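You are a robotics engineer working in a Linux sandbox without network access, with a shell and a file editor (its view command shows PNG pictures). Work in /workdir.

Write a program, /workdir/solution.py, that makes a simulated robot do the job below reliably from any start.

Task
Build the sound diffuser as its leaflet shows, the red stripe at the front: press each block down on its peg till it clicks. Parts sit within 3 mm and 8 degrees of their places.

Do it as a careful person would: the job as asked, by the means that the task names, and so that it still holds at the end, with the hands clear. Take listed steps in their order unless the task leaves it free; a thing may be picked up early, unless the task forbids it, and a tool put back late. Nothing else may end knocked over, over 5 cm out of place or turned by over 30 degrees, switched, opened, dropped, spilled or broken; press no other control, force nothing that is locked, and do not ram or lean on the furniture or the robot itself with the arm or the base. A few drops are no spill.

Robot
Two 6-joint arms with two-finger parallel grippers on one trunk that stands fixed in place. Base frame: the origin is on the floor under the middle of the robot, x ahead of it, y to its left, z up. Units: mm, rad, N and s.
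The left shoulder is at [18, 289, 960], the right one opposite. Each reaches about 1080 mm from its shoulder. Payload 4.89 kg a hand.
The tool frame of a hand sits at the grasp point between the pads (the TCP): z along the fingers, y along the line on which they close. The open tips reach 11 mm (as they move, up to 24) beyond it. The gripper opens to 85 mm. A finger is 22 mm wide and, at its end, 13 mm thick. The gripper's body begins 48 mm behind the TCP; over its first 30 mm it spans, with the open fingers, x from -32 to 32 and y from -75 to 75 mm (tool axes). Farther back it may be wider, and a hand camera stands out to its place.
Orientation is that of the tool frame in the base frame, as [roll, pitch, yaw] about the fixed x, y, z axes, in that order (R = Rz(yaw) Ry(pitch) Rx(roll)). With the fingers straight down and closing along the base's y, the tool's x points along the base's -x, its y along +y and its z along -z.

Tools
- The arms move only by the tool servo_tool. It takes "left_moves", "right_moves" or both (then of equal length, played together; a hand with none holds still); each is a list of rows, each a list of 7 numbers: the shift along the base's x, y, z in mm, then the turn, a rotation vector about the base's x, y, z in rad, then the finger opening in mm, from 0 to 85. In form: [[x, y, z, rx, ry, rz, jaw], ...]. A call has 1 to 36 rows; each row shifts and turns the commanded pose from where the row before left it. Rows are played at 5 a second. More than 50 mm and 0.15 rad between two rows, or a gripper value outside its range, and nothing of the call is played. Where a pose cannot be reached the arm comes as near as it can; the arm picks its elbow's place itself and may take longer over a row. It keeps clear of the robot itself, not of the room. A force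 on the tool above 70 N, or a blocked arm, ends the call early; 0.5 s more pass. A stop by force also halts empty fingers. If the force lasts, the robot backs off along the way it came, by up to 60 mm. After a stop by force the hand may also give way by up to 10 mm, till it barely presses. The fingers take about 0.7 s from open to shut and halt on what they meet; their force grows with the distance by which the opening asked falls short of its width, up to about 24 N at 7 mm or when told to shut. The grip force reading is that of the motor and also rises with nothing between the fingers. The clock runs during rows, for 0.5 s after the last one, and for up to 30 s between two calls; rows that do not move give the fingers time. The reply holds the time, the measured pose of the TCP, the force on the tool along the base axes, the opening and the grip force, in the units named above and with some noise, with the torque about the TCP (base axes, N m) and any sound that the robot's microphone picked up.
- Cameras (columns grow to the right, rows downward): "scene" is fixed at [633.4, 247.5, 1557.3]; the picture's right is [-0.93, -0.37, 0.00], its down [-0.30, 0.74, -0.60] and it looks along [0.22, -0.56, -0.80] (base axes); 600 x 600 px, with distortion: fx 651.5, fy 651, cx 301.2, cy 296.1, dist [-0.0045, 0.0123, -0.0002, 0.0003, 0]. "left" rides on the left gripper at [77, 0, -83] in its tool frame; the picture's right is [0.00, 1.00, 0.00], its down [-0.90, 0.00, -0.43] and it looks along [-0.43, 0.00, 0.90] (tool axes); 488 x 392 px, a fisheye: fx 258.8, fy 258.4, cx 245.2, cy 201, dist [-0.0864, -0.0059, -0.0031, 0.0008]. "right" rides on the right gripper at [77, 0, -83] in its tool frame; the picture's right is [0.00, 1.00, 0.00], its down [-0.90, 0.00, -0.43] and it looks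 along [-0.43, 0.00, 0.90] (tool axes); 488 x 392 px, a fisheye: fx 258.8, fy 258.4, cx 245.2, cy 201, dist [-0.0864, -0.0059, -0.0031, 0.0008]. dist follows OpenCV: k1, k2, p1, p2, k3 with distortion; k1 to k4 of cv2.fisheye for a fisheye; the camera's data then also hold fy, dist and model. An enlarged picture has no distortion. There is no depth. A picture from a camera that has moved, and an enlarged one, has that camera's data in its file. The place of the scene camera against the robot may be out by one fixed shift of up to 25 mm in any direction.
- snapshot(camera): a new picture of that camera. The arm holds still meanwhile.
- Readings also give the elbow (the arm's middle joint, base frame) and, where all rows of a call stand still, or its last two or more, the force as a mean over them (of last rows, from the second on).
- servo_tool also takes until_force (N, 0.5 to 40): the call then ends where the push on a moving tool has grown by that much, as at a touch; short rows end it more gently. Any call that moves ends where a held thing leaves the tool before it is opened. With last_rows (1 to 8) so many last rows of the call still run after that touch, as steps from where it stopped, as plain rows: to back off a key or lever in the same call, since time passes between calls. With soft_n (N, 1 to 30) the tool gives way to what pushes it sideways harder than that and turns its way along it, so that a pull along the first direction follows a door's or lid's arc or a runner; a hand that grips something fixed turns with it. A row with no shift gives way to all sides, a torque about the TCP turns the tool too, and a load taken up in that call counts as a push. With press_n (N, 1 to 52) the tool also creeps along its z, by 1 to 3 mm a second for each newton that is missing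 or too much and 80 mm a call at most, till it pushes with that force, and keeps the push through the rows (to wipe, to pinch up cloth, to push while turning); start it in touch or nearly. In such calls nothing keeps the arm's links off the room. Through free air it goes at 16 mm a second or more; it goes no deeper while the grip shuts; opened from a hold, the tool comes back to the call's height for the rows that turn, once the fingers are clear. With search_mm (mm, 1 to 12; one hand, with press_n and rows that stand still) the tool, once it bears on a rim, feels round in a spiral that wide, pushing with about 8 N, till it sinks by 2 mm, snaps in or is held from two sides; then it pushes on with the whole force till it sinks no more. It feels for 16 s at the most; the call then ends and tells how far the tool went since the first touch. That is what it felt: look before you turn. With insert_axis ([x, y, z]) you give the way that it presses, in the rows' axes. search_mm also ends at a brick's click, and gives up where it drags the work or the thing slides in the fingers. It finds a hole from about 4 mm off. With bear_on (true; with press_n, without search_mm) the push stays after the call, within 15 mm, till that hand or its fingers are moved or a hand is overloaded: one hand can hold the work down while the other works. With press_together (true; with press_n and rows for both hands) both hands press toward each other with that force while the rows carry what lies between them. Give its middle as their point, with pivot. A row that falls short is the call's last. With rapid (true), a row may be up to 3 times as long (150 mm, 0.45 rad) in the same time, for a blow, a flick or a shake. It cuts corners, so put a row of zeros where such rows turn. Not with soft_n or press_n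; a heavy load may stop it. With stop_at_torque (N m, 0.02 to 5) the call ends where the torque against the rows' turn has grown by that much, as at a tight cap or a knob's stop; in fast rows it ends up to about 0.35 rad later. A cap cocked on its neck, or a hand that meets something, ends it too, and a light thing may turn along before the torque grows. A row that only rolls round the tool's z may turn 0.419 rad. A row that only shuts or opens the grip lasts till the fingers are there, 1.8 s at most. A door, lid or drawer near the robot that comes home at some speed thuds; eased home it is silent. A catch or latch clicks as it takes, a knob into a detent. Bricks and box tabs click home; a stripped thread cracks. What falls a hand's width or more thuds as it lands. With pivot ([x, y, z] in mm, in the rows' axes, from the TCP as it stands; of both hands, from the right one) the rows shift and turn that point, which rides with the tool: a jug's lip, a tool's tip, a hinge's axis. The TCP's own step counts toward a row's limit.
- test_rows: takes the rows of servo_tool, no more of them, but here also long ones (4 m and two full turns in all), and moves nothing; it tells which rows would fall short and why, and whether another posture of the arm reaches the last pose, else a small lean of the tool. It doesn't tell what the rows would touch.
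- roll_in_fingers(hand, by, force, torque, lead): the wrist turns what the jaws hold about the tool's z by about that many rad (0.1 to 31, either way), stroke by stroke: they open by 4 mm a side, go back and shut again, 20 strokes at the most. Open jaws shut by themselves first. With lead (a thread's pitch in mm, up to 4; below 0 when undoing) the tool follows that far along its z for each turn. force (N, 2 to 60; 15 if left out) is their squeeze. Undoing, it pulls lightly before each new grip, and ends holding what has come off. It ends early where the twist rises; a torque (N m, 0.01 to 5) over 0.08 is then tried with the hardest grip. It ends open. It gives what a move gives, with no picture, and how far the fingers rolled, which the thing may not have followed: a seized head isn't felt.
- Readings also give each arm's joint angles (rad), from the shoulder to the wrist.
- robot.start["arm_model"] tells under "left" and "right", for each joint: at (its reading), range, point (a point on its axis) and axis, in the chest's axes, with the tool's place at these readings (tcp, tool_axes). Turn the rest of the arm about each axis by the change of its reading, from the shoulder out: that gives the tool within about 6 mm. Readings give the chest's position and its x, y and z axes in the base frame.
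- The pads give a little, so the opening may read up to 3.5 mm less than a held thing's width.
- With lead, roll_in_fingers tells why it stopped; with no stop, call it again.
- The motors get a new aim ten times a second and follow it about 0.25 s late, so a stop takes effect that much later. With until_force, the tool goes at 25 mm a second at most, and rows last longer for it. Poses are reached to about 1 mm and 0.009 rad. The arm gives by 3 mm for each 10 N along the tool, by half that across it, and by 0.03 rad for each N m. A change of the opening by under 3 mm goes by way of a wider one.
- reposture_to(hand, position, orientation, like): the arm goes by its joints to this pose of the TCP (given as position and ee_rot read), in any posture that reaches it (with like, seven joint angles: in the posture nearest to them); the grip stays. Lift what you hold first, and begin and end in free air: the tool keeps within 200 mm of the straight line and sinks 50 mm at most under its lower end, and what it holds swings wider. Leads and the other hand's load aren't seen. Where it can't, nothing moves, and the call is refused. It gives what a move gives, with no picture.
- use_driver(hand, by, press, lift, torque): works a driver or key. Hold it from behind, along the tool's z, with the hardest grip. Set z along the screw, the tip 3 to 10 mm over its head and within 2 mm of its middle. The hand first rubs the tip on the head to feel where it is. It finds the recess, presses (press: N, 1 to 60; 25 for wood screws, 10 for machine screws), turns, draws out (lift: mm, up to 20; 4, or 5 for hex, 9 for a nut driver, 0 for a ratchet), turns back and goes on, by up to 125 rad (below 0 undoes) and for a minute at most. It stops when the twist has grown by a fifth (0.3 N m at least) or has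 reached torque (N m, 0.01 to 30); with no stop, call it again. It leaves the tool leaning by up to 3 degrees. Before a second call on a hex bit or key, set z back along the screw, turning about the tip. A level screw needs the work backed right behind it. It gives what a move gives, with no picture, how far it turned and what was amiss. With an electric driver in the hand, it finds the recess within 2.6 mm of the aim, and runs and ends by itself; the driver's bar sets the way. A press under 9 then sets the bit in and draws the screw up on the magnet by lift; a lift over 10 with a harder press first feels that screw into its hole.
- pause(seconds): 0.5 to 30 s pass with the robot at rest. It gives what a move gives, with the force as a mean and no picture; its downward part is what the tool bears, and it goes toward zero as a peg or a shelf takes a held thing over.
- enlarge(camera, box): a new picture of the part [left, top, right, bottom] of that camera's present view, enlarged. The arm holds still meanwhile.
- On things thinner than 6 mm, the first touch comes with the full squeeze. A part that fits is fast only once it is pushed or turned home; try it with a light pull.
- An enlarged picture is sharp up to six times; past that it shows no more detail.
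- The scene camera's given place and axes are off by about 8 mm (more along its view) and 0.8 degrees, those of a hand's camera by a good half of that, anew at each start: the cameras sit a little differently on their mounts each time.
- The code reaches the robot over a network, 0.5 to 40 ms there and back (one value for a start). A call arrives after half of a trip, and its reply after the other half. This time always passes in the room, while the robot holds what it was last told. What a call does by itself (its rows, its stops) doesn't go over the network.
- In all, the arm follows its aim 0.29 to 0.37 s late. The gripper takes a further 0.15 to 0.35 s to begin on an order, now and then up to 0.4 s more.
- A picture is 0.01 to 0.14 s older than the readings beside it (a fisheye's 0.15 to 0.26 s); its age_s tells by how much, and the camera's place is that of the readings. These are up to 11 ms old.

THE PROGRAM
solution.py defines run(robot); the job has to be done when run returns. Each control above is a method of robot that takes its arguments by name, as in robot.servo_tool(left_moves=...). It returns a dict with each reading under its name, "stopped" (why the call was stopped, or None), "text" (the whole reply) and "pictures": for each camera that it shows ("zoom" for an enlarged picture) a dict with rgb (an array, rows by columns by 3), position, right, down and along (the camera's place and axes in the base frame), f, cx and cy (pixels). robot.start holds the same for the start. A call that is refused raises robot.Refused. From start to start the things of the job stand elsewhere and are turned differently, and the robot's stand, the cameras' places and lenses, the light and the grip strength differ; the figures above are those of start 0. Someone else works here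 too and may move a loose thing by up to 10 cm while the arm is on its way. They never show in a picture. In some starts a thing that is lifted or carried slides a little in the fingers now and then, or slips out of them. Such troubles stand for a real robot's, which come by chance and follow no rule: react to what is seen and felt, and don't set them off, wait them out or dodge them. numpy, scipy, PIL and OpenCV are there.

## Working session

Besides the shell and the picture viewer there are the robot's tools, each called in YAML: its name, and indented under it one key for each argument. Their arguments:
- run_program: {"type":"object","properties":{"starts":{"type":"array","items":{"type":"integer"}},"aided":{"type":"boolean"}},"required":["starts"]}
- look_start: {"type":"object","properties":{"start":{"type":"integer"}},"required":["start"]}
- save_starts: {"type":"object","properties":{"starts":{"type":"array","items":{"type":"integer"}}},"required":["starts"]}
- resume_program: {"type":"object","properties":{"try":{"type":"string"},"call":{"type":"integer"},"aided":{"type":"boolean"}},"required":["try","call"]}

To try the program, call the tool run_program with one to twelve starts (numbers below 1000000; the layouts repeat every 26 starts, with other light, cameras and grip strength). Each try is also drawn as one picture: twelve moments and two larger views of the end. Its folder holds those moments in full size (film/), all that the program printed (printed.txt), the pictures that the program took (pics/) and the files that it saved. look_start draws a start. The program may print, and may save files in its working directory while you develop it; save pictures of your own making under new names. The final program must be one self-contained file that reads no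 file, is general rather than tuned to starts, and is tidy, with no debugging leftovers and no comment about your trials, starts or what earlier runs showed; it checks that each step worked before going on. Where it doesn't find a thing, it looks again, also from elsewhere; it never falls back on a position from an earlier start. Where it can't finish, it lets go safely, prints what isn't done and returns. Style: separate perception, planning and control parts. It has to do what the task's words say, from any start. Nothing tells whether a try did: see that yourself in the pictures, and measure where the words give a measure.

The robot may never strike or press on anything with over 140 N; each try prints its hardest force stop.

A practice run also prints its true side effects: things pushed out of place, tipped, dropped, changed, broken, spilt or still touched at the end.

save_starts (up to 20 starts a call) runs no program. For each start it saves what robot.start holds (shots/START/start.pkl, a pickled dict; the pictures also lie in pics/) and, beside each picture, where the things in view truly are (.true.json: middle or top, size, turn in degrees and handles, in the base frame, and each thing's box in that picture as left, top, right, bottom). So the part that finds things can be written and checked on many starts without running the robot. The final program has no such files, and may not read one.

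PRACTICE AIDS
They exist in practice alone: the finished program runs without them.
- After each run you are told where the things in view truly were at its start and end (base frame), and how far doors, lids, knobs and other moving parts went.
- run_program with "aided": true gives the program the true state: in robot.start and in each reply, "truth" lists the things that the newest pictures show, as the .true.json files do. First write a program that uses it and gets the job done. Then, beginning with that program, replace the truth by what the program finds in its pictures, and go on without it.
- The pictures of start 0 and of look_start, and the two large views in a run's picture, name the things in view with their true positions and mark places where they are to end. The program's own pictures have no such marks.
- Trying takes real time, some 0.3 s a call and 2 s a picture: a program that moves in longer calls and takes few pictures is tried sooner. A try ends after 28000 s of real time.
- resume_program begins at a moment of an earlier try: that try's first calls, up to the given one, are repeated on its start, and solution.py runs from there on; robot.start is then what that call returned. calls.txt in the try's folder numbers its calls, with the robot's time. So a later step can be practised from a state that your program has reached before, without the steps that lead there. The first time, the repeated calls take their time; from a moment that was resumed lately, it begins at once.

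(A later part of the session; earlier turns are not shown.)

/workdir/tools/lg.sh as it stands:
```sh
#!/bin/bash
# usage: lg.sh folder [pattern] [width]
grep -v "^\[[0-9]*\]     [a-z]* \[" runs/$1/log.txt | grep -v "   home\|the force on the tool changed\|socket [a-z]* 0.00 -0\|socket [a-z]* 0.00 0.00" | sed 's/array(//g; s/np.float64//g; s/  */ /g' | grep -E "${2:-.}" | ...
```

run_program:
  starts: [38,39,40,41,42,43,44,45,46,47,48,31]

```text
start 38: the program ran to its end; ended at 614 s after 337 calls; force stops 0; side effects: none; picture: runs/025_start38/film.png
truly, at the start (base frame, mm): grey diffuser board middle [891.0, -370.0, 756.0], turned -178.0 degrees; cream diffuser block middle [682.0, -204.0, 755.0], turned -160.0 degrees; cream diffuser block middle [641.0, -487.0, 755.0], turned -64.0 degrees; cream diffuser block middle [638.0, -128.0, 755.0], turned -64.0 degrees; orange diffuser block middle [742.0, -478.0, 767.0], turned -118.0 degrees; orange diffuser block middle [762.0, -229.0, 767.0], turned -48.0 degrees; orange diffuser block middle [780.0, -575.0, 767.0], turned -101.0 degrees; teal diffuser block middle [795.0, -104.0, 780.0], turned -61.0 degrees; teal diffuser block middle [675.0, -385.0, 780.0], turned -68.0 degrees; teal diffuser block middle [841.0, -208.0, 780.0], turned 16.0 degrees; brown diffuser block middle [920.0, -578.0, 792.0], turned -84.0 degrees; brown diffuser block middle [962.0, -202.0, 792.0], turned 165.0 degrees; brown diffuser block middle [884.0, -500.0, 792.0], turned -101.0 degrees; address label middle [742.0, 25.0, 815.0], turned -90.0 degrees; label feeder middle [786.0, 25.0, 777.0], turned -90.0 degrees; teal mailer right inner wall middle [753.0, 161.0, 741.0], turned to 0.0 degrees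 (shut 90.0, open 0.0)
truly, at the end (base frame, mm): grey diffuser board middle [909.0, -350.0, 756.0], turned -91.0 degrees; cream diffuser block middle [915.0, -371.0, 773.0], turned 179.0 degrees; cream diffuser block middle [956.0, -331.0, 773.0], turned -1.0 degrees; cream diffuser block middle [875.0, -289.0, 773.0], turned -91.0 degrees; orange diffuser block middle [916.0, -289.0, 786.0], turned -91.0 degrees; orange diffuser block middle [955.0, -413.0, 786.0], turned -91.0 degrees; orange diffuser block middle [874.0, -370.0, 786.0], turned -91.0 degrees; teal diffuser block middle [875.0, -329.0, 798.0], turned 179.0 degrees; teal diffuser block middle [957.0, -290.0, 798.0], turned -91.0 degrees; teal diffuser block middle [914.0, -412.0, 798.0], turned -1.0 degrees; brown diffuser block middle [955.0, -372.0, 811.0], turned -91.0 degrees; brown diffuser block middle [873.0, -411.0, 811.0], turned 179.0 degrees; brown diffuser block middle [915.0, -330.0, 811.0], turned -91.0 degrees; diffuser leaflet middle [1150.0, -350.0, 873.0], turned -91.0 degrees; teal mailer front wall middle [668.0, 350.0, 741.0], turned to 0.0 degrees (shut 90.0, open 0.0); teal mailer left front ear middle [669.0, 459.0, 741.0], turned to -0.0 degrees (shut 90.0, open 0.0)
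truly, parts that move: teal mailer right inner wall turns from 90 (shut) to 0 (open) degrees: 0 at the start, 0 to 0 on the way, 0 at the end; teal mailer front wall turns from 90 (shut) to 0 (open) degrees: 0 at the start, 0 to 0 on the way, 0 at the end; teal mailer left front ear turns from 90 (shut) to 0 (open) degrees: -0 at the start, -0 to -0 on the way, -0 at the end; teal mailer right front ear turns from 90 (shut) to 0 (open) degrees: -0 at the start, -0 to -0 on the way, -0 at the end
Done: all blocks sit on their pegs as the leaflet shows, with the red stripe at the front.

start 39: the program ran to its end; ended at 559 s after 313 calls; force stops 0; side effects: none; picture: runs/025_start39/film.png
truly, at the start (base frame, mm): grey diffuser board middle [822.0, -254.0, 756.0], turned -89.0 degrees; cream diffuser block middle [764.0, -107.0, 755.0], turned -109.0 degrees; cream diffuser block middle [693.0, -498.0, 755.0], turned -97.0 degrees; cream diffuser block middle [656.0, -93.0, 755.0], turned -108.0 degrees; orange diffuser block middle [660.0, -387.0, 767.0], turned -69.0 degrees; orange diffuser block middle [682.0, -209.0, 767.0], turned 160.0 degrees; orange diffuser block middle [762.0, -488.0, 767.0], turned -66.0 degrees; teal diffuser block middle [773.0, -28.0, 780.0], turned -91.0 degrees; teal diffuser block middle [764.0, -412.0, 780.0], turned 127.0 degrees; teal diffuser block middle [971.0, -187.0, 780.0], turned -71.0 degrees; brown diffuser block middle [963.0, -387.0, 792.0], turned -46.0 degrees; brown diffuser block middle [904.0, 22.0, 792.0], turned -102.0 degrees; brown diffuser block middle [877.0, -444.0, 792.0], turned -109.0 degrees; address label middle [742.0, 125.0, 815.0], turned -90.0 degrees; label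 feeder middle [786.0, 125.0, 777.0], turned -90.0 degrees; teal mailer right inner wall middle [753.0, 261.0, 741.0], turned to 0.0 degrees (shut 90.0, open 0.0)
truly, at the end (base frame, mm): grey diffuser board middle [822.0, -254.0, 756.0], turned -89.0 degrees; cream diffuser block middle [785.0, -193.0, 773.0], turned -179.0 degrees; cream diffuser block middle [828.0, -274.0, 773.0], turned -89.0 degrees; cream diffuser block middle [868.0, -232.0, 773.0], turned -88.0 degrees; orange diffuser block middle [870.0, -314.0, 786.0], turned -88.0 degrees; orange diffuser block middle [787.0, -275.0, 786.0], turned -179.0 degrees; orange diffuser block middle [826.0, -192.0, 786.0], turned 1.0 degrees; teal diffuser block middle [829.0, -315.0, 798.0], turned -88.0 degrees; teal diffuser block middle [867.0, -192.0, 798.0], turned -179.0 degrees; teal diffuser block middle [786.0, -234.0, 798.0], turned 1.0 degrees; brown diffuser block middle [827.0, -233.0, 811.0], turned 2.0 degrees; brown diffuser block middle [788.0, -316.0, 811.0], turned -89.0 degrees; brown diffuser block middle [869.0, -273.0, 811.0], turned -89.0 degrees; diffuser leaflet middle [1144.0, -273.0, 873.0], turned -90.0 degrees; teal mailer front wall middle [668.0, 450.0, 741.0], turned to 0.0 degrees (shut 90.0, open 0.0); teal mailer right front ear middle [669.0, 341.0, 741.0], turned to -0.0 degrees (shut 90.0, open 0.0)
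truly, parts that move: teal mailer right inner wall turns from 90 (shut) to 0 (open) degrees: 0 at the start, 0 to 0 on the way, 0 at the end; teal mailer front wall turns from 90 (shut) to 0 (open) degrees: 0 at the start, 0 to 0 on the way, 0 at the end; teal mailer right front ear turns from 90 (shut) to 0 (open) degrees: -0 at the start, -0 to -0 on the way, -0 at the end; teal mailer left front ear turns from 90 (shut) to 0 (open) degrees: -0 at the start, -0 to -0 on the way, -0 at the end
Done: all blocks sit on their pegs as the leaflet shows, with the red stripe at the front.

start 40: the program ran to its end; ended at 629 s after 360 calls; force stops 0; side effects: none; picture: runs/025_start40/film.png
truly, at the start (base frame, mm): grey diffuser board middle [822.0, -319.0, 756.0], turned 176.0 degrees; cream diffuser block middle [685.0, -189.0, 755.0], turned -80.0 degrees; cream diffuser block middle [632.0, -459.0, 755.0], turned -92.0 degrees; cream diffuser block middle [752.0, -120.0, 755.0], turned -119.0 degrees; orange diffuser block middle [730.0, -489.0, 767.0], turned -77.0 degrees; orange diffuser block middle [677.0, -310.0, 767.0], turned -76.0 degrees; orange diffuser block middle [886.0, -520.0, 767.0], turned -170.0 degrees; teal diffuser block middle [818.0, -108.0, 780.0], turned -95.0 degrees; teal diffuser block middle [808.0, -511.0, 780.0], turned -129.0 degrees; teal diffuser block middle [848.0, -191.0, 780.0], turned -81.0 degrees; brown diffuser block middle [862.0, -591.0, 792.0], turned -67.0 degrees; brown diffuser block middle [891.0, -115.0, 792.0], turned -21.0 degrees; brown diffuser block middle [911.0, -460.0, 792.0], turned -89.0 degrees; address label middle [742.0, 25.0, 815.0], turned -90.0 degrees;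 label feeder middle [786.0, 25.0, 777.0], turned -90.0 degrees; teal mailer right inner wall middle [753.0, 161.0, 741.0], turned to 0.0 degrees (shut 90.0, open 0.0)
truly, at the end (base frame, mm): grey diffuser board middle [832.0, -308.0, 756.0], turned -91.0 degrees; cream diffuser block middle [838.0, -329.0, 773.0], turned -1.0 degrees; cream diffuser block middle [880.0, -289.0, 773.0], turned -91.0 degrees; cream diffuser block middle [799.0, -246.0, 773.0], turned -92.0 degrees; orange diffuser block middle [840.0, -247.0, 786.0], turned -91.0 degrees; orange diffuser block middle [797.0, -328.0, 786.0], turned -91.0 degrees; orange diffuser block middle [878.0, -370.0, 786.0], turned 89.0 degrees; teal diffuser block middle [837.0, -369.0, 798.0], turned -91.0 degrees; teal diffuser block middle [798.0, -287.0, 798.0], turned -1.0 degrees; teal diffuser block middle [880.0, -248.0, 798.0], turned -91.0 degrees; brown diffuser block middle [879.0, -329.0, 811.0], turned -91.0 degrees; brown diffuser block middle [796.0, -368.0, 811.0], turned -1.0 degrees; brown diffuser block middle [839.0, -288.0, 811.0], turned -91.0 degrees; diffuser leaflet middle [1118.0, -258.0, 873.0], turned -100.0 degrees; address label middle [742.0, 25.0, 815.0], turned -90.0 degrees; label feeder middle [786.0, 25.0, 777.0], turned -90.0 degrees
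truly, parts that move: teal mailer right inner wall turns from 90 (shut) to 0 (open) degrees: 0 at the start, 0 to 0 on the way, 0 at the end; teal mailer front wall turns from 90 (shut) to 0 (open) degrees: 0 at the start, 0 to 0 on the way, 0 at the end; teal mailer left front ear turns from 90 (shut) to 0 (open) degrees: -0 at the start, -0 to -0 on the way, -0 at the end; teal mailer right front ear turns from 90 (shut) to 0 (open) degrees: -0 at the start, -0 to -0 on the way, -0 at the end
Done: all blocks sit on their pegs as the leaflet shows, with the red stripe at the front.

start 41: the program ran to its end; ended at 577 s after 339 calls; force stops 0; side effects: none; picture: runs/025_start41/film.png
truly, at the start (base frame, mm): grey diffuser board middle [743.0, -218.0, 756.0], turned -94.0 degrees; cream diffuser block middle [719.0, -42.0, 755.0], turned -62.0 degrees; cream diffuser block middle [738.0, -376.0, 755.0], turned 42.0 degrees; cream diffuser block middle [762.0, 61.0, 755.0], turned -108.0 degrees; orange diffuser block middle [828.0, -361.0, 767.0], turned -85.0 degrees; orange diffuser block middle [818.0, -12.0, 767.0], turned -84.0 degrees; orange diffuser block middle [804.0, -445.0, 767.0], turned -75.0 degrees; teal diffuser block middle [861.0, 68.0, 780.0], turned -68.0 degrees; teal diffuser block middle [902.0, -336.0, 780.0], turned -61.0 degrees; teal diffuser block middle [954.0, -129.0, 780.0], turned -114.0 degrees; brown diffuser block middle [939.0, -446.0, 792.0], turned -78.0 degrees; brown diffuser block middle [953.0, 25.0, 792.0], turned 132.0 degrees; brown diffuser block middle [904.0, -236.0, 792.0], turned 51.0 degrees; address label middle [792.0, 175.0, 815.0], turned -90.0 degrees; label feeder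 middle [836.0, 175.0, 777.0], turned -90.0 degrees
truly, at the end (base frame, mm): grey diffuser board middle [743.0, -219.0, 756.0], turned -94.0 degrees; cream diffuser block middle [747.0, -240.0, 773.0], turned -94.0 degrees; cream diffuser block middle [791.0, -202.0, 773.0], turned 86.0 degrees; cream diffuser block middle [713.0, -155.0, 773.0], turned -4.0 degrees; orange diffuser block middle [785.0, -283.0, 786.0], turned -94.0 degrees; orange diffuser block middle [707.0, -237.0, 786.0], turned -94.0 degrees; orange diffuser block middle [753.0, -158.0, 786.0], turned -94.0 degrees; teal diffuser block middle [710.0, -196.0, 798.0], turned -4.0 degrees; teal diffuser block middle [744.0, -280.0, 798.0], turned -95.0 degrees; teal diffuser block middle [794.0, -161.0, 798.0], turned -94.0 degrees; brown diffuser block middle [788.0, -243.0, 811.0], turned -94.0 degrees; brown diffuser block middle [750.0, -199.0, 811.0], turned 86.0 degrees; brown diffuser block middle [704.0, -277.0, 811.0], turned 86.0 degrees; diffuser leaflet middle [1147.0, -189.0, 873.0], turned -81.0 degrees; address label middle [792.0, 175.0, 815.0], turned -90.0 degrees; teal mailer right front ear middle [719.0, 391.0, 741.0], turned to -0.0 degrees (shut 90.0, open 0.0)
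truly, parts that move: teal mailer right front ear turns from 90 (shut) to 0 (open) degrees: -0 at the start, -0 to -0 on the way, -0 at the end; teal mailer right inner wall turns from 90 (shut) to 0 (open) degrees: 0 at the start, 0 to 0 on the way, 0 at the end
Looking again: the fingers did not close on what they were to grip.
Done: all blocks sit on their pegs as the leaflet shows, with the red stripe at the front.

start 42: the program ran to its end; ended at 606 s after 347 calls; force stops 0; side effects: none; picture: runs/025_start42/film.png
truly, at the start (base frame, mm): grey diffuser board middle [830.0, -198.0, 756.0], turned -75.0 degrees; cream diffuser block middle [663.0, -128.0, 755.0], turned -27.0 degrees; cream diffuser block middle [659.0, -428.0, 755.0], turned 164.0 degrees; cream diffuser block middle [649.0, 48.0, 755.0], turned -57.0 degrees; orange diffuser block middle [676.0, -269.0, 767.0], turned -81.0 degrees; orange diffuser block middle [765.0, -27.0, 767.0], turned -77.0 degrees; orange diffuser block middle [689.0, -355.0, 767.0], turned -110.0 degrees; teal diffuser block middle [787.0, 46.0, 780.0], turned -79.0 degrees; teal diffuser block middle [803.0, -366.0, 780.0], turned -76.0 degrees; teal diffuser block middle [893.0, -28.0, 780.0], turned -25.0 degrees; brown diffuser block middle [940.0, -434.0, 792.0], turned -90.0 degrees; brown diffuser block middle [867.0, 72.0, 792.0], turned -94.0 degrees; brown diffuser block middle [925.0, -370.0, 792.0], turned -96.0 degrees; address label middle [742.0, 175.0, 815.0], turned -90.0 degrees; label feeder middle [786.0, 175.0, 777.0], turned -90.0 degrees; teal mailer right inner wall middle [753.0, 311.0, 741.0], turned to 0.0 degrees (shut 90.0, open 0.0)
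truly, at the end (base frame, mm): grey diffuser board middle [829.0, -198.0, 756.0], turned -89.0 degrees; cream diffuser block middle [876.0, -177.0, 773.0], turned 1.0 degrees; cream diffuser block middle [794.0, -137.0, 773.0], turned -89.0 degrees; cream diffuser block middle [836.0, -218.0, 773.0], turned -89.0 degrees; orange diffuser block middle [877.0, -259.0, 786.0], turned -89.0 degrees; orange diffuser block middle [834.0, -137.0, 786.0], turned -179.0 degrees; orange diffuser block middle [795.0, -219.0, 786.0], turned -89.0 degrees; teal diffuser block middle [836.0, -259.0, 798.0], turned -89.0 degrees; teal diffuser block middle [875.0, -136.0, 798.0], turned -89.0 degrees; teal diffuser block middle [794.0, -178.0, 798.0], turned 90.0 degrees; brown diffuser block middle [876.0, -218.0, 811.0], turned -89.0 degrees; brown diffuser block middle [835.0, -177.0, 811.0], turned -89.0 degrees; brown diffuser block middle [795.0, -260.0, 811.0], turned 1.0 degrees; diffuser leaflet middle [1100.0, -187.0, 873.0], turned -96.0 degrees; teal mailer right front ear middle [669.0, 391.0, 741.0], turned to -0.0 degrees (shut 90.0, open 0.0); address label middle [742.0, 175.0, 815.0], turned -90.0 degrees
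truly, parts that move: teal mailer right inner wall turns from 90 (shut) to 0 (open) degrees: 0 at the start, 0 to 0 on the way, 0 at the end; teal mailer right front ear turns from 90 (shut) to 0 (open) degrees: -0 at the start, -0 to -0 on the way, -0 at the end; teal mailer front wall turns from 90 (shut) to 0 (open) degrees: 0 at the start, 0 to 0 on the way, 0 at the end
Looking again: the hand met something on its way down.
Done: all blocks sit on their pegs as the leaflet shows, with the red stripe at the front.

start 43: the program ran to its end; ended at 657 s after 350 calls; force stops 0; side effects: none; picture: runs/025_start43/film.png
truly, at the start (base frame, mm): grey diffuser board middle [761.0, -300.0, 756.0], turned -92.0 degrees; cream diffuser block middle [794.0, -148.0, 755.0], turned -111.0 degrees; cream diffuser block middle [752.0, -529.0, 755.0], turned -91.0 degrees; cream diffuser block middle [680.0, -96.0, 755.0], turned -90.0 degrees; orange diffuser block middle [672.0, -466.0, 767.0], turned 132.0 degrees; orange diffuser block middle [906.0, -258.0, 767.0], turned -54.0 degrees; orange diffuser block middle [816.0, -500.0, 767.0], turned 135.0 degrees; teal diffuser block middle [832.0, -36.0, 780.0], turned -65.0 degrees; teal diffuser block middle [909.0, -354.0, 780.0], turned -86.0 degrees; teal diffuser block middle [868.0, -109.0, 780.0], turned -102.0 degrees; brown diffuser block middle [967.0, -458.0, 792.0], turned -76.0 degrees; brown diffuser block middle [965.0, -109.0, 792.0], turned -103.0 degrees; brown diffuser block middle [890.0, -461.0, 792.0], turned -179.0 degrees; address label middle [742.0, 75.0, 815.0], turned -90.0 degrees; label feeder middle [786.0, 75.0, 777.0], turned -90.0 degrees; teal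 mailer right inner wall middle [753.0, 211.0, 741.0], turned to 0.0 degrees (shut 90.0, open 0.0)
truly, at the end (base frame, mm): grey diffuser board middle [761.0, -300.0, 756.0], turned -92.0 degrees; cream diffuser block middle [728.0, -237.0, 773.0], turned -92.0 degrees; cream diffuser block middle [809.0, -280.0, 773.0], turned -92.0 degrees; cream diffuser block middle [767.0, -320.0, 773.0], turned -92.0 degrees; orange diffuser block middle [726.0, -319.0, 786.0], turned 178.0 degrees; orange diffuser block middle [806.0, -362.0, 786.0], turned -92.0 degrees; orange diffuser block middle [769.0, -239.0, 786.0], turned 88.0 degrees; teal diffuser block middle [727.0, -278.0, 798.0], turned -1.0 degrees; teal diffuser block middle [765.0, -361.0, 798.0], turned -91.0 degrees; teal diffuser block middle [810.0, -240.0, 798.0], turned -92.0 degrees; brown diffuser block middle [768.0, -279.0, 811.0], turned -92.0 degrees; brown diffuser block middle [725.0, -360.0, 811.0], turned -92.0 degrees; brown diffuser block middle [807.0, -321.0, 811.0], turned 178.0 degrees; diffuser leaflet middle [1146.0, -195.0, 873.0], turned -88.0 degrees; teal mailer front wall middle [668.0, 400.0, 741.0], turned to 0.0 degrees (shut 90.0, open 0.0); address label middle [742.0, 75.0, 815.0], turned -90.0 degrees
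truly, parts that move: teal mailer right inner wall turns from 90 (shut) to 0 (open) degrees: 0 at the start, 0 to 0 on the way, 0 at the end; teal mailer front wall turns from 90 (shut) to 0 (open) degrees: 0 at the start, 0 to 0 on the way, 0 at the end; teal mailer right front ear turns from 90 (shut) to 0 (open) degrees: -0 at the start, -0 to -0 on the way, -0 at the end; teal mailer left front ear turns from 90 (shut) to 0 (open) degrees: -0 at the start, -0 to -0 on the way, -0 at the end
Looking again: the fingers did not close on what they were to grip.
Done: all blocks sit on their pegs as the leaflet shows, with the red stripe at the front.

start 44: the program ran to its end; ended at 605 s after 343 calls; force stops 0; side effects: none; picture: runs/025_start44/film.png
truly, at the start (base frame, mm): grey diffuser board middle [759.0, -193.0, 756.0], turned -86.0 degrees; cream diffuser block middle [628.0, -60.0, 755.0], turned -84.0 degrees; cream diffuser block middle [655.0, -394.0, 755.0], turned -121.0 degrees; cream diffuser block middle [648.0, 20.0, 755.0], turned -67.0 degrees; orange diffuser block middle [629.0, -282.0, 767.0], turned -81.0 degrees; orange diffuser block middle [786.0, -41.0, 767.0], turned -86.0 degrees; orange diffuser block middle [805.0, -445.0, 767.0], turned -112.0 degrees; teal diffuser block middle [801.0, 36.0, 780.0], turned -116.0 degrees; teal diffuser block middle [805.0, -355.0, 780.0], turned -102.0 degrees; teal diffuser block middle [867.0, -47.0, 780.0], turned -110.0 degrees; brown diffuser block middle [912.0, -428.0, 792.0], turned -91.0 degrees; brown diffuser block middle [869.0, 34.0, 792.0], turned -78.0 degrees; brown diffuser block middle [905.0, -272.0, 792.0], turned -66.0 degrees; address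 label middle [742.0, 175.0, 815.0], turned -90.0 degrees; label feeder middle [786.0, 175.0, 777.0], turned -90.0 degrees; teal mailer right inner wall middle [753.0, 311.0, 741.0], turned to 0.0 degrees (shut 90.0, open 0.0)
truly, at the end (base frame, mm): grey diffuser board middle [760.0, -193.0, 756.0], turned -85.0 degrees; cream diffuser block middle [805.0, -169.0, 773.0], turned -85.0 degrees; cream diffuser block middle [720.0, -134.0, 773.0], turned 5.0 degrees; cream diffuser block middle [767.0, -213.0, 773.0], turned -85.0 degrees; orange diffuser block middle [811.0, -250.0, 786.0], turned -86.0 degrees; orange diffuser block middle [761.0, -131.0, 786.0], turned -85.0 degrees; orange diffuser block middle [727.0, -216.0, 786.0], turned -176.0 degrees; teal diffuser block middle [802.0, -128.0, 798.0], turned -85.0 degrees; teal diffuser block middle [771.0, -253.0, 798.0], turned -86.0 degrees; teal diffuser block middle [724.0, -175.0, 798.0], turned -86.0 degrees; brown diffuser block middle [808.0, -209.0, 811.0], turned -86.0 degrees; brown diffuser block middle [764.0, -172.0, 811.0], turned -86.0 degrees; brown diffuser block middle [730.0, -256.0, 811.0], turned -85.0 degrees; diffuser leaflet middle [1113.0, -222.0, 873.0], turned -99.0 degrees; address label middle [742.0, 175.0, 815.0], turned -90.0 degrees; teal mailer right front ear middle [669.0, 391.0, 741.0], turned to -0.0 degrees (shut 90.0, open 0.0)
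truly, parts that move: teal mailer right inner wall turns from 90 (shut) to 0 (open) degrees: 0 at the start, 0 to 0 on the way, 0 at the end; teal mailer right front ear turns from 90 (shut) to 0 (open) degrees: -0 at the start, -0 to -0 on the way, -0 at the end; teal mailer front wall turns from 90 (shut) to 0 (open) degrees: 0 at the start, 0 to 0 on the way, 0 at the end
Looking again: the fingers did not close on what they were to grip.
Done: all blocks sit on their pegs as the leaflet shows, with the red stripe at the front.

start 45: the program ran to its end; ended at 614 s after 339 calls; force stops 0; side effects: none; picture: runs/025_start45/film.png
truly, at the start (base frame, mm): grey diffuser board middle [764.0, -220.0, 756.0], turned 5.0 degrees; cream diffuser block middle [651.0, -80.0, 755.0], turned -72.0 degrees; cream diffuser block middle [668.0, -446.0, 755.0], turned -92.0 degrees; cream diffuser block middle [646.0, 26.0, 755.0], turned 37.0 degrees; orange diffuser block middle [637.0, -362.0, 767.0], turned -102.0 degrees; orange diffuser block middle [765.0, -64.0, 767.0], turned -116.0 degrees; orange diffuser block middle [817.0, -444.0, 767.0], turned -85.0 degrees; teal diffuser block middle [754.0, 31.0, 780.0], turned -56.0 degrees; teal diffuser block middle [826.0, -365.0, 780.0], turned -124.0 degrees; teal diffuser block middle [843.0, -57.0, 780.0], turned -93.0 degrees; brown diffuser block middle [891.0, -437.0, 792.0], turned -109.0 degrees; brown diffuser block middle [865.0, 56.0, 792.0], turned -33.0 degrees; brown diffuser block middle [907.0, -292.0, 792.0], turned -80.0 degrees; address label middle [742.0, 175.0, 815.0], turned -90.0 degrees; label feeder middle [786.0, 175.0, 777.0], turned -90.0 degrees
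truly, at the end (base frame, mm): grey diffuser board middle [744.0, -219.0, 756.0], turned -88.0 degrees; cream diffuser block middle [707.0, -159.0, 773.0], turned -178.0 degrees; cream diffuser block middle [790.0, -197.0, 773.0], turned 2.0 degrees; cream diffuser block middle [750.0, -239.0, 773.0], turned 2.0 degrees; orange diffuser block middle [792.0, -278.0, 786.0], turned -88.0 degrees; orange diffuser block middle [710.0, -240.0, 786.0], turned -88.0 degrees; orange diffuser block middle [748.0, -157.0, 786.0], turned -88.0 degrees; teal diffuser block middle [752.0, -280.0, 798.0], turned -88.0 degrees; teal diffuser block middle [708.0, -199.0, 798.0], turned 2.0 degrees; teal diffuser block middle [789.0, -156.0, 798.0], turned -88.0 degrees; brown diffuser block middle [711.0, -281.0, 811.0], turned -88.0 degrees; brown diffuser block middle [749.0, -198.0, 811.0], turned -88.0 degrees; brown diffuser block middle [791.0, -238.0, 811.0], turned -88.0 degrees; diffuser leaflet middle [1109.0, -124.0, 873.0], turned -99.0 degrees; teal mailer right front ear middle [669.0, 391.0, 741.0], turned to -0.0 degrees (shut 90.0, open 0.0); teal mailer front wall middle [668.0, 500.0, 741.0], turned to 0.0 degrees (shut 90.0, open 0.0)
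truly, parts that move: teal mailer right front ear turns from 90 (shut) to 0 (open) degrees: -0 at the start, -0 to -0 on the way, -0 at the end; teal mailer front wall turns from 90 (shut) to 0 (open) degrees: 0 at the start, 0 to 0 on the way, 0 at the end; teal mailer right inner wall turns from 90 (shut) to 0 (open) degrees: 0 at the start, 0 to 0 on the way, 0 at the end
Done: all blocks sit on their pegs as the leaflet shows, with the red stripe at the front.

start 46: the program ran to its end; ended at 750 s after 425 calls; force stops 0; side effects: none; picture: runs/025_start46/film.png
truly, at the start (base frame, mm): grey diffuser board middle [720.0, -333.0, 756.0], turned 179.0 degrees; cream diffuser block middle [651.0, -134.0, 755.0], turned -164.0 degrees; cream diffuser block middle [662.0, -541.0, 755.0], turned -74.0 degrees; cream diffuser block middle [701.0, -43.0, 755.0], turned -56.0 degrees; orange diffuser block middle [677.0, -463.0, 767.0], turned -89.0 degrees; orange diffuser block middle [889.0, -137.0, 767.0], turned -78.0 degrees; orange diffuser block middle [838.0, -538.0, 767.0], turned -86.0 degrees; teal diffuser block middle [780.0, -61.0, 780.0], turned 139.0 degrees; teal diffuser block middle [857.0, -372.0, 780.0], turned -86.0 degrees; teal diffuser block middle [890.0, -264.0, 780.0], turned -114.0 degrees; brown diffuser block middle [940.0, -535.0, 792.0], turned 15.0 degrees; brown diffuser block middle [894.0, -45.0, 792.0], turned -108.0 degrees; brown diffuser block middle [856.0, -474.0, 792.0], turned -78.0 degrees; address label middle [742.0, 75.0, 815.0], turned -90.0 degrees; label feeder middle [786.0, 75.0, 777.0], turned -90.0 degrees; teal mailer right inner wall middle [753.0, 211.0, 741.0], turned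 to 0.0 degrees (shut 90.0, open 0.0)
truly, at the end (base frame, mm): grey diffuser board middle [736.0, -288.0, 756.0], turned -100.0 degrees; cream diffuser block middle [786.0, -276.0, 773.0], turned 170.0 degrees; cream diffuser block middle [713.0, -221.0, 773.0], turned -10.0 degrees; cream diffuser block middle [738.0, -309.0, 773.0], turned -100.0 degrees; orange diffuser block middle [698.0, -301.0, 786.0], turned -100.0 degrees; orange diffuser block middle [771.0, -356.0, 786.0], turned -10.0 degrees; orange diffuser block middle [753.0, -228.0, 786.0], turned 170.0 degrees; teal diffuser block middle [705.0, -261.0, 798.0], turned 169.0 degrees; teal diffuser block middle [731.0, -349.0, 798.0], turned -100.0 degrees; teal diffuser block middle [793.0, -236.0, 798.0], turned -101.0 degrees; brown diffuser block middle [778.0, -316.0, 811.0], turned -10.0 degrees; brown diffuser block middle [745.0, -269.0, 811.0], turned -100.0 degrees; brown diffuser block middle [691.0, -342.0, 811.0], turned -100.0 degrees; diffuser leaflet middle [1111.0, -324.0, 873.0], turned -82.0 degrees; address label middle [742.0, 75.0, 815.0], turned -90.0 degrees; teal mailer front wall middle [668.0, 400.0, 741.0], turned to 0.0 degrees (shut 90.0, open 0.0)
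truly, parts that move: teal mailer right inner wall turns from 90 (shut) to 0 (open) degrees: 0 at the start, 0 to 0 on the way, 0 at the end; teal mailer front wall turns from 90 (shut) to 0 (open) degrees: 0 at the start, 0 to 0 on the way, 0 at the end; teal mailer left front ear turns from 90 (shut) to 0 (open) degrees: -0 at the start, -0 to -0 on the way, -0 at the end; teal mailer right front ear turns from 90 (shut) to 0 (open) degrees: -0 at the start, -0 to -0 on the way, -0 at the end
Looking again: the board is not where it was.
Looking again: a block slipped out of the fingers.
Not done: the red stripe does not face the robot. 12 of 12 blocks are on their pegs.

start 47: the program ran to its end; ended at 629 s after 362 calls; force stops 0; side effects: none; picture: runs/025_start47/film.png
truly, at the start (base frame, mm): grey diffuser board middle [887.0, -349.0, 756.0], turned 89.0 degrees; cream diffuser block middle [644.0, -253.0, 755.0], turned -53.0 degrees; cream diffuser block middle [630.0, -482.0, 755.0], turned -87.0 degrees; cream diffuser block middle [694.0, -149.0, 755.0], turned -107.0 degrees; orange diffuser block middle [787.0, -511.0, 767.0], turned -118.0 degrees; orange diffuser block middle [772.0, -206.0, 767.0], turned -103.0 degrees; orange diffuser block middle [795.0, -583.0, 767.0], turned -117.0 degrees; teal diffuser block middle [815.0, -120.0, 780.0], turned 74.0 degrees; teal diffuser block middle [723.0, -374.0, 780.0], turned -126.0 degrees; teal diffuser block middle [856.0, -213.0, 780.0], turned -93.0 degrees; brown diffuser block middle [951.0, -587.0, 792.0], turned -64.0 degrees; brown diffuser block middle [924.0, -102.0, 792.0], turned -121.0 degrees; brown diffuser block middle [870.0, -539.0, 792.0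], turned -99.0 degrees; address label middle [742.0, 25.0, 815.0], turned -90.0 degrees; label feeder middle [786.0, 25.0, 777.0], turned -90.0 degrees; teal mailer right inner wall middle [753.0, 161.0, 741.0], turned to 0.0 degrees (shut 90.0, open 0.0)
truly, at the end (base frame, mm): grey diffuser board middle [847.0, -367.0, 756.0], turned -89.0 degrees; cream diffuser block middle [854.0, -387.0, 773.0], turned -89.0 degrees; cream diffuser block middle [812.0, -306.0, 773.0], turned -89.0 degrees; cream diffuser block middle [894.0, -346.0, 773.0], turned -89.0 degrees; orange diffuser block middle [853.0, -306.0, 786.0], turned -89.0 degrees; orange diffuser block middle [813.0, -388.0, 786.0], turned -89.0 degrees; orange diffuser block middle [895.0, -428.0, 786.0], turned -89.0 degrees; teal diffuser block middle [854.0, -428.0, 798.0], turned 91.0 degrees; teal diffuser block middle [812.0, -347.0, 798.0], turned -179.0 degrees; teal diffuser block middle [894.0, -305.0, 798.0], turned -89.0 degrees; brown diffuser block middle [894.0, -387.0, 811.0], turned -89.0 degrees; brown diffuser block middle [813.0, -429.0, 811.0], turned -90.0 degrees; brown diffuser block middle [853.0, -347.0, 811.0], turned -90.0 degrees; diffuser leaflet middle [1111.0, -232.0, 873.0], turned -98.0 degrees; teal mailer front wall middle [668.0, 350.0, 741.0], turned to 0.0 degrees (shut 90.0, open 0.0); teal mailer left front ear middle [669.0, 459.0, 741.0], turned to -0.0 degrees (shut 90.0, open 0.0)
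truly, parts that move: teal mailer right inner wall turns from 90 (shut) to 0 (open) degrees: 0 at the start, 0 to 0 on the way, 0 at the end; teal mailer front wall turns from 90 (shut) to 0 (open) degrees: 0 at the start, 0 to 0 on the way, 0 at the end; teal mailer left front ear turns from 90 (shut) to 0 (open) degrees: -0 at the start, -0 to -0 on the way, -0 at the end; teal mailer right front ear turns from 90 (shut) to 0 (open) degrees: -0 at the start, -0 to -0 on the way, -0 at the end
Done: all blocks sit on their pegs as the leaflet shows, with the red stripe at the front.

start 48: the program ran to its end; ended at 617 s after 368 calls; force stops 0; side effects: none; picture: runs/025_start48/film.png
truly, at the start (base frame, mm): grey diffuser board middle [740.0, -197.0, 756.0], turned -7.0 degrees; cream diffuser block middle [668.0, -56.0, 755.0], turned -63.0 degrees; cream diffuser block middle [638.0, -438.0, 755.0], turned -109.0 degrees; cream diffuser block middle [649.0, 47.0, 755.0], turned -66.0 degrees; orange diffuser block middle [664.0, -368.0, 767.0], turned 168.0 degrees; orange diffuser block middle [757.0, -51.0, 767.0], turned -101.0 degrees; orange diffuser block middle [840.0, -432.0, 767.0], turned -92.0 degrees; teal diffuser block middle [766.0, 53.0, 780.0], turned -64.0 degrees; teal diffuser block middle [771.0, -336.0, 780.0], turned -85.0 degrees; teal diffuser block middle [841.0, -14.0, 780.0], turned -112.0 degrees; brown diffuser block middle [905.0, -450.0, 792.0], turned -83.0 degrees; brown diffuser block middle [862.0, 70.0, 792.0], turned -125.0 degrees; brown diffuser block middle [868.0, -364.0, 792.0], turned -69.0 degrees; address label middle [742.0, 175.0, 815.0], turned -90.0 degrees; label feeder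 middle [786.0, 175.0, 777.0], turned -90.0 degrees; teal mailer right inner wall middle [753.0, 311.0, 741.0], turned to 0.0 degrees (shut 90.0, open 0.0)
truly, at the end (base frame, mm): grey diffuser board middle [741.0, -209.0, 756.0], turned -88.0 degrees; cream diffuser block middle [787.0, -187.0, 773.0], turned -88.0 degrees; cream diffuser block middle [704.0, -149.0, 773.0], turned -178.0 degrees; cream diffuser block middle [747.0, -229.0, 773.0], turned -88.0 degrees; orange diffuser block middle [790.0, -268.0, 786.0], turned -178.0 degrees; orange diffuser block middle [707.0, -230.0, 786.0], turned -88.0 degrees; orange diffuser block middle [745.0, -147.0, 786.0], turned -88.0 degrees; teal diffuser block middle [749.0, -270.0, 798.0], turned -88.0 degrees; teal diffuser block middle [785.0, -146.0, 798.0], turned -88.0 degrees; teal diffuser block middle [705.0, -190.0, 798.0], turned -88.0 degrees; brown diffuser block middle [708.0, -271.0, 811.0], turned -88.0 degrees; brown diffuser block middle [746.0, -188.0, 811.0], turned -178.0 degrees; brown diffuser block middle [788.0, -228.0, 811.0], turned -88.0 degrees; diffuser leaflet middle [1049.0, -173.0, 873.0], turned -79.0 degrees; teal mailer right front ear middle [669.0, 391.0, 741.0], turned to -0.0 degrees (shut 90.0, open 0.0); address label middle [742.0, 175.0, 815.0], turned -90.0 degrees
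truly, parts that move: teal mailer right inner wall turns from 90 (shut) to 0 (open) degrees: 0 at the start, 0 to 0 on the way, 0 at the end; teal mailer right front ear turns from 90 (shut) to 0 (open) degrees: -0 at the start, -0 to -0 on the way, -0 at the end; teal mailer front wall turns from 90 (shut) to 0 (open) degrees: 0 at the start, 0 to 0 on the way, 0 at the end
Done: all blocks sit on their pegs as the leaflet shows, with the red stripe at the front.

start 31: the program ran to its end; ended at 746 s after 378 calls; force stops 0; side effects: none; picture: runs/025_start31/film.png
truly, at the start (base frame, mm): grey diffuser board middle [949.0, -262.0, 756.0], turned 94.0 degrees; cream diffuser block middle [720.0, -160.0, 755.0], turned -78.0 degrees; cream diffuser block middle [738.0, -470.0, 755.0], turned -117.0 degrees; cream diffuser block middle [748.0, -82.0, 755.0], turned -68.0 degrees; orange diffuser block middle [719.0, -343.0, 767.0], turned -102.0 degrees; orange diffuser block middle [840.0, -93.0, 767.0], turned -42.0 degrees; orange diffuser block middle [924.0, -483.0, 767.0], turned -71.0 degrees; teal diffuser block middle [812.0, -5.0, 780.0], turned -80.0 degrees; teal diffuser block middle [808.0, -364.0, 780.0], turned -96.0 degrees; teal diffuser block middle [789.0, -227.0, 780.0], turned -98.0 degrees; brown diffuser block middle [1002.0, -484.0, 792.0], turned -68.0 degrees; brown diffuser block middle [905.0, -3.0, 792.0], turned -117.0 degrees; brown diffuser block middle [929.0, -411.0, 792.0], turned -112.0 degrees; address label middle [792.0, 125.0, 815.0], turned -90.0 degrees; label feeder middle [836.0, 125.0, 777.0], turned -90.0 degrees
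truly, at the end (base frame, mm): grey diffuser board middle [953.0, -256.0, 756.0], turned -91.0 degrees; cream diffuser block middle [959.0, -277.0, 773.0], turned -91.0 degrees; cream diffuser block middle [1000.0, -237.0, 773.0], turned -91.0 degrees; cream diffuser block middle [919.0, -194.0, 773.0], turned -91.0 degrees; orange diffuser block middle [918.0, -276.0, 786.0], turned -91.0 degrees; orange diffuser block middle [960.0, -195.0, 786.0], turned -91.0 degrees; orange diffuser block middle [999.0, -318.0, 786.0], turned -91.0 degrees; teal diffuser block middle [919.0, -235.0, 798.0], turned -1.0 degrees; teal diffuser block middle [958.0, -317.0, 798.0], turned -91.0 degrees; teal diffuser block middle [1001.0, -196.0, 798.0], turned -91.0 degrees; brown diffuser block middle [1000.0, -277.0, 811.0], turned -91.0 degrees; brown diffuser block middle [959.0, -236.0, 811.0], turned 179.0 degrees; brown diffuser block middle [917.0, -317.0, 811.0], turned -91.0 degrees; diffuser leaflet middle [1198.0, -186.0, 873.0], turned -96.0 degrees; teal mailer front wall middle [718.0, 450.0, 741.0], turned to 0.0 degrees (shut 90.0, open 0.0); address label middle [792.0, 125.0, 815.0], turned -90.0 degrees
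truly, parts that move: teal mailer front wall turns from 90 (shut) to 0 (open) degrees: 0 at the start, 0 to 0 on the way, 0 at the end; teal mailer right front ear turns from 90 (shut) to 0 (open) degrees: -0 at the start, -0 to -0 on the way, -0 at the end; teal mailer right inner wall turns from 90 (shut) to 0 (open) degrees: 0 at the start, 0 to 0 on the way, 0 at the end
Looking again: a block has been moved.
Done: all blocks sit on their pegs as the leaflet shows, with the red stripe at the front.
```

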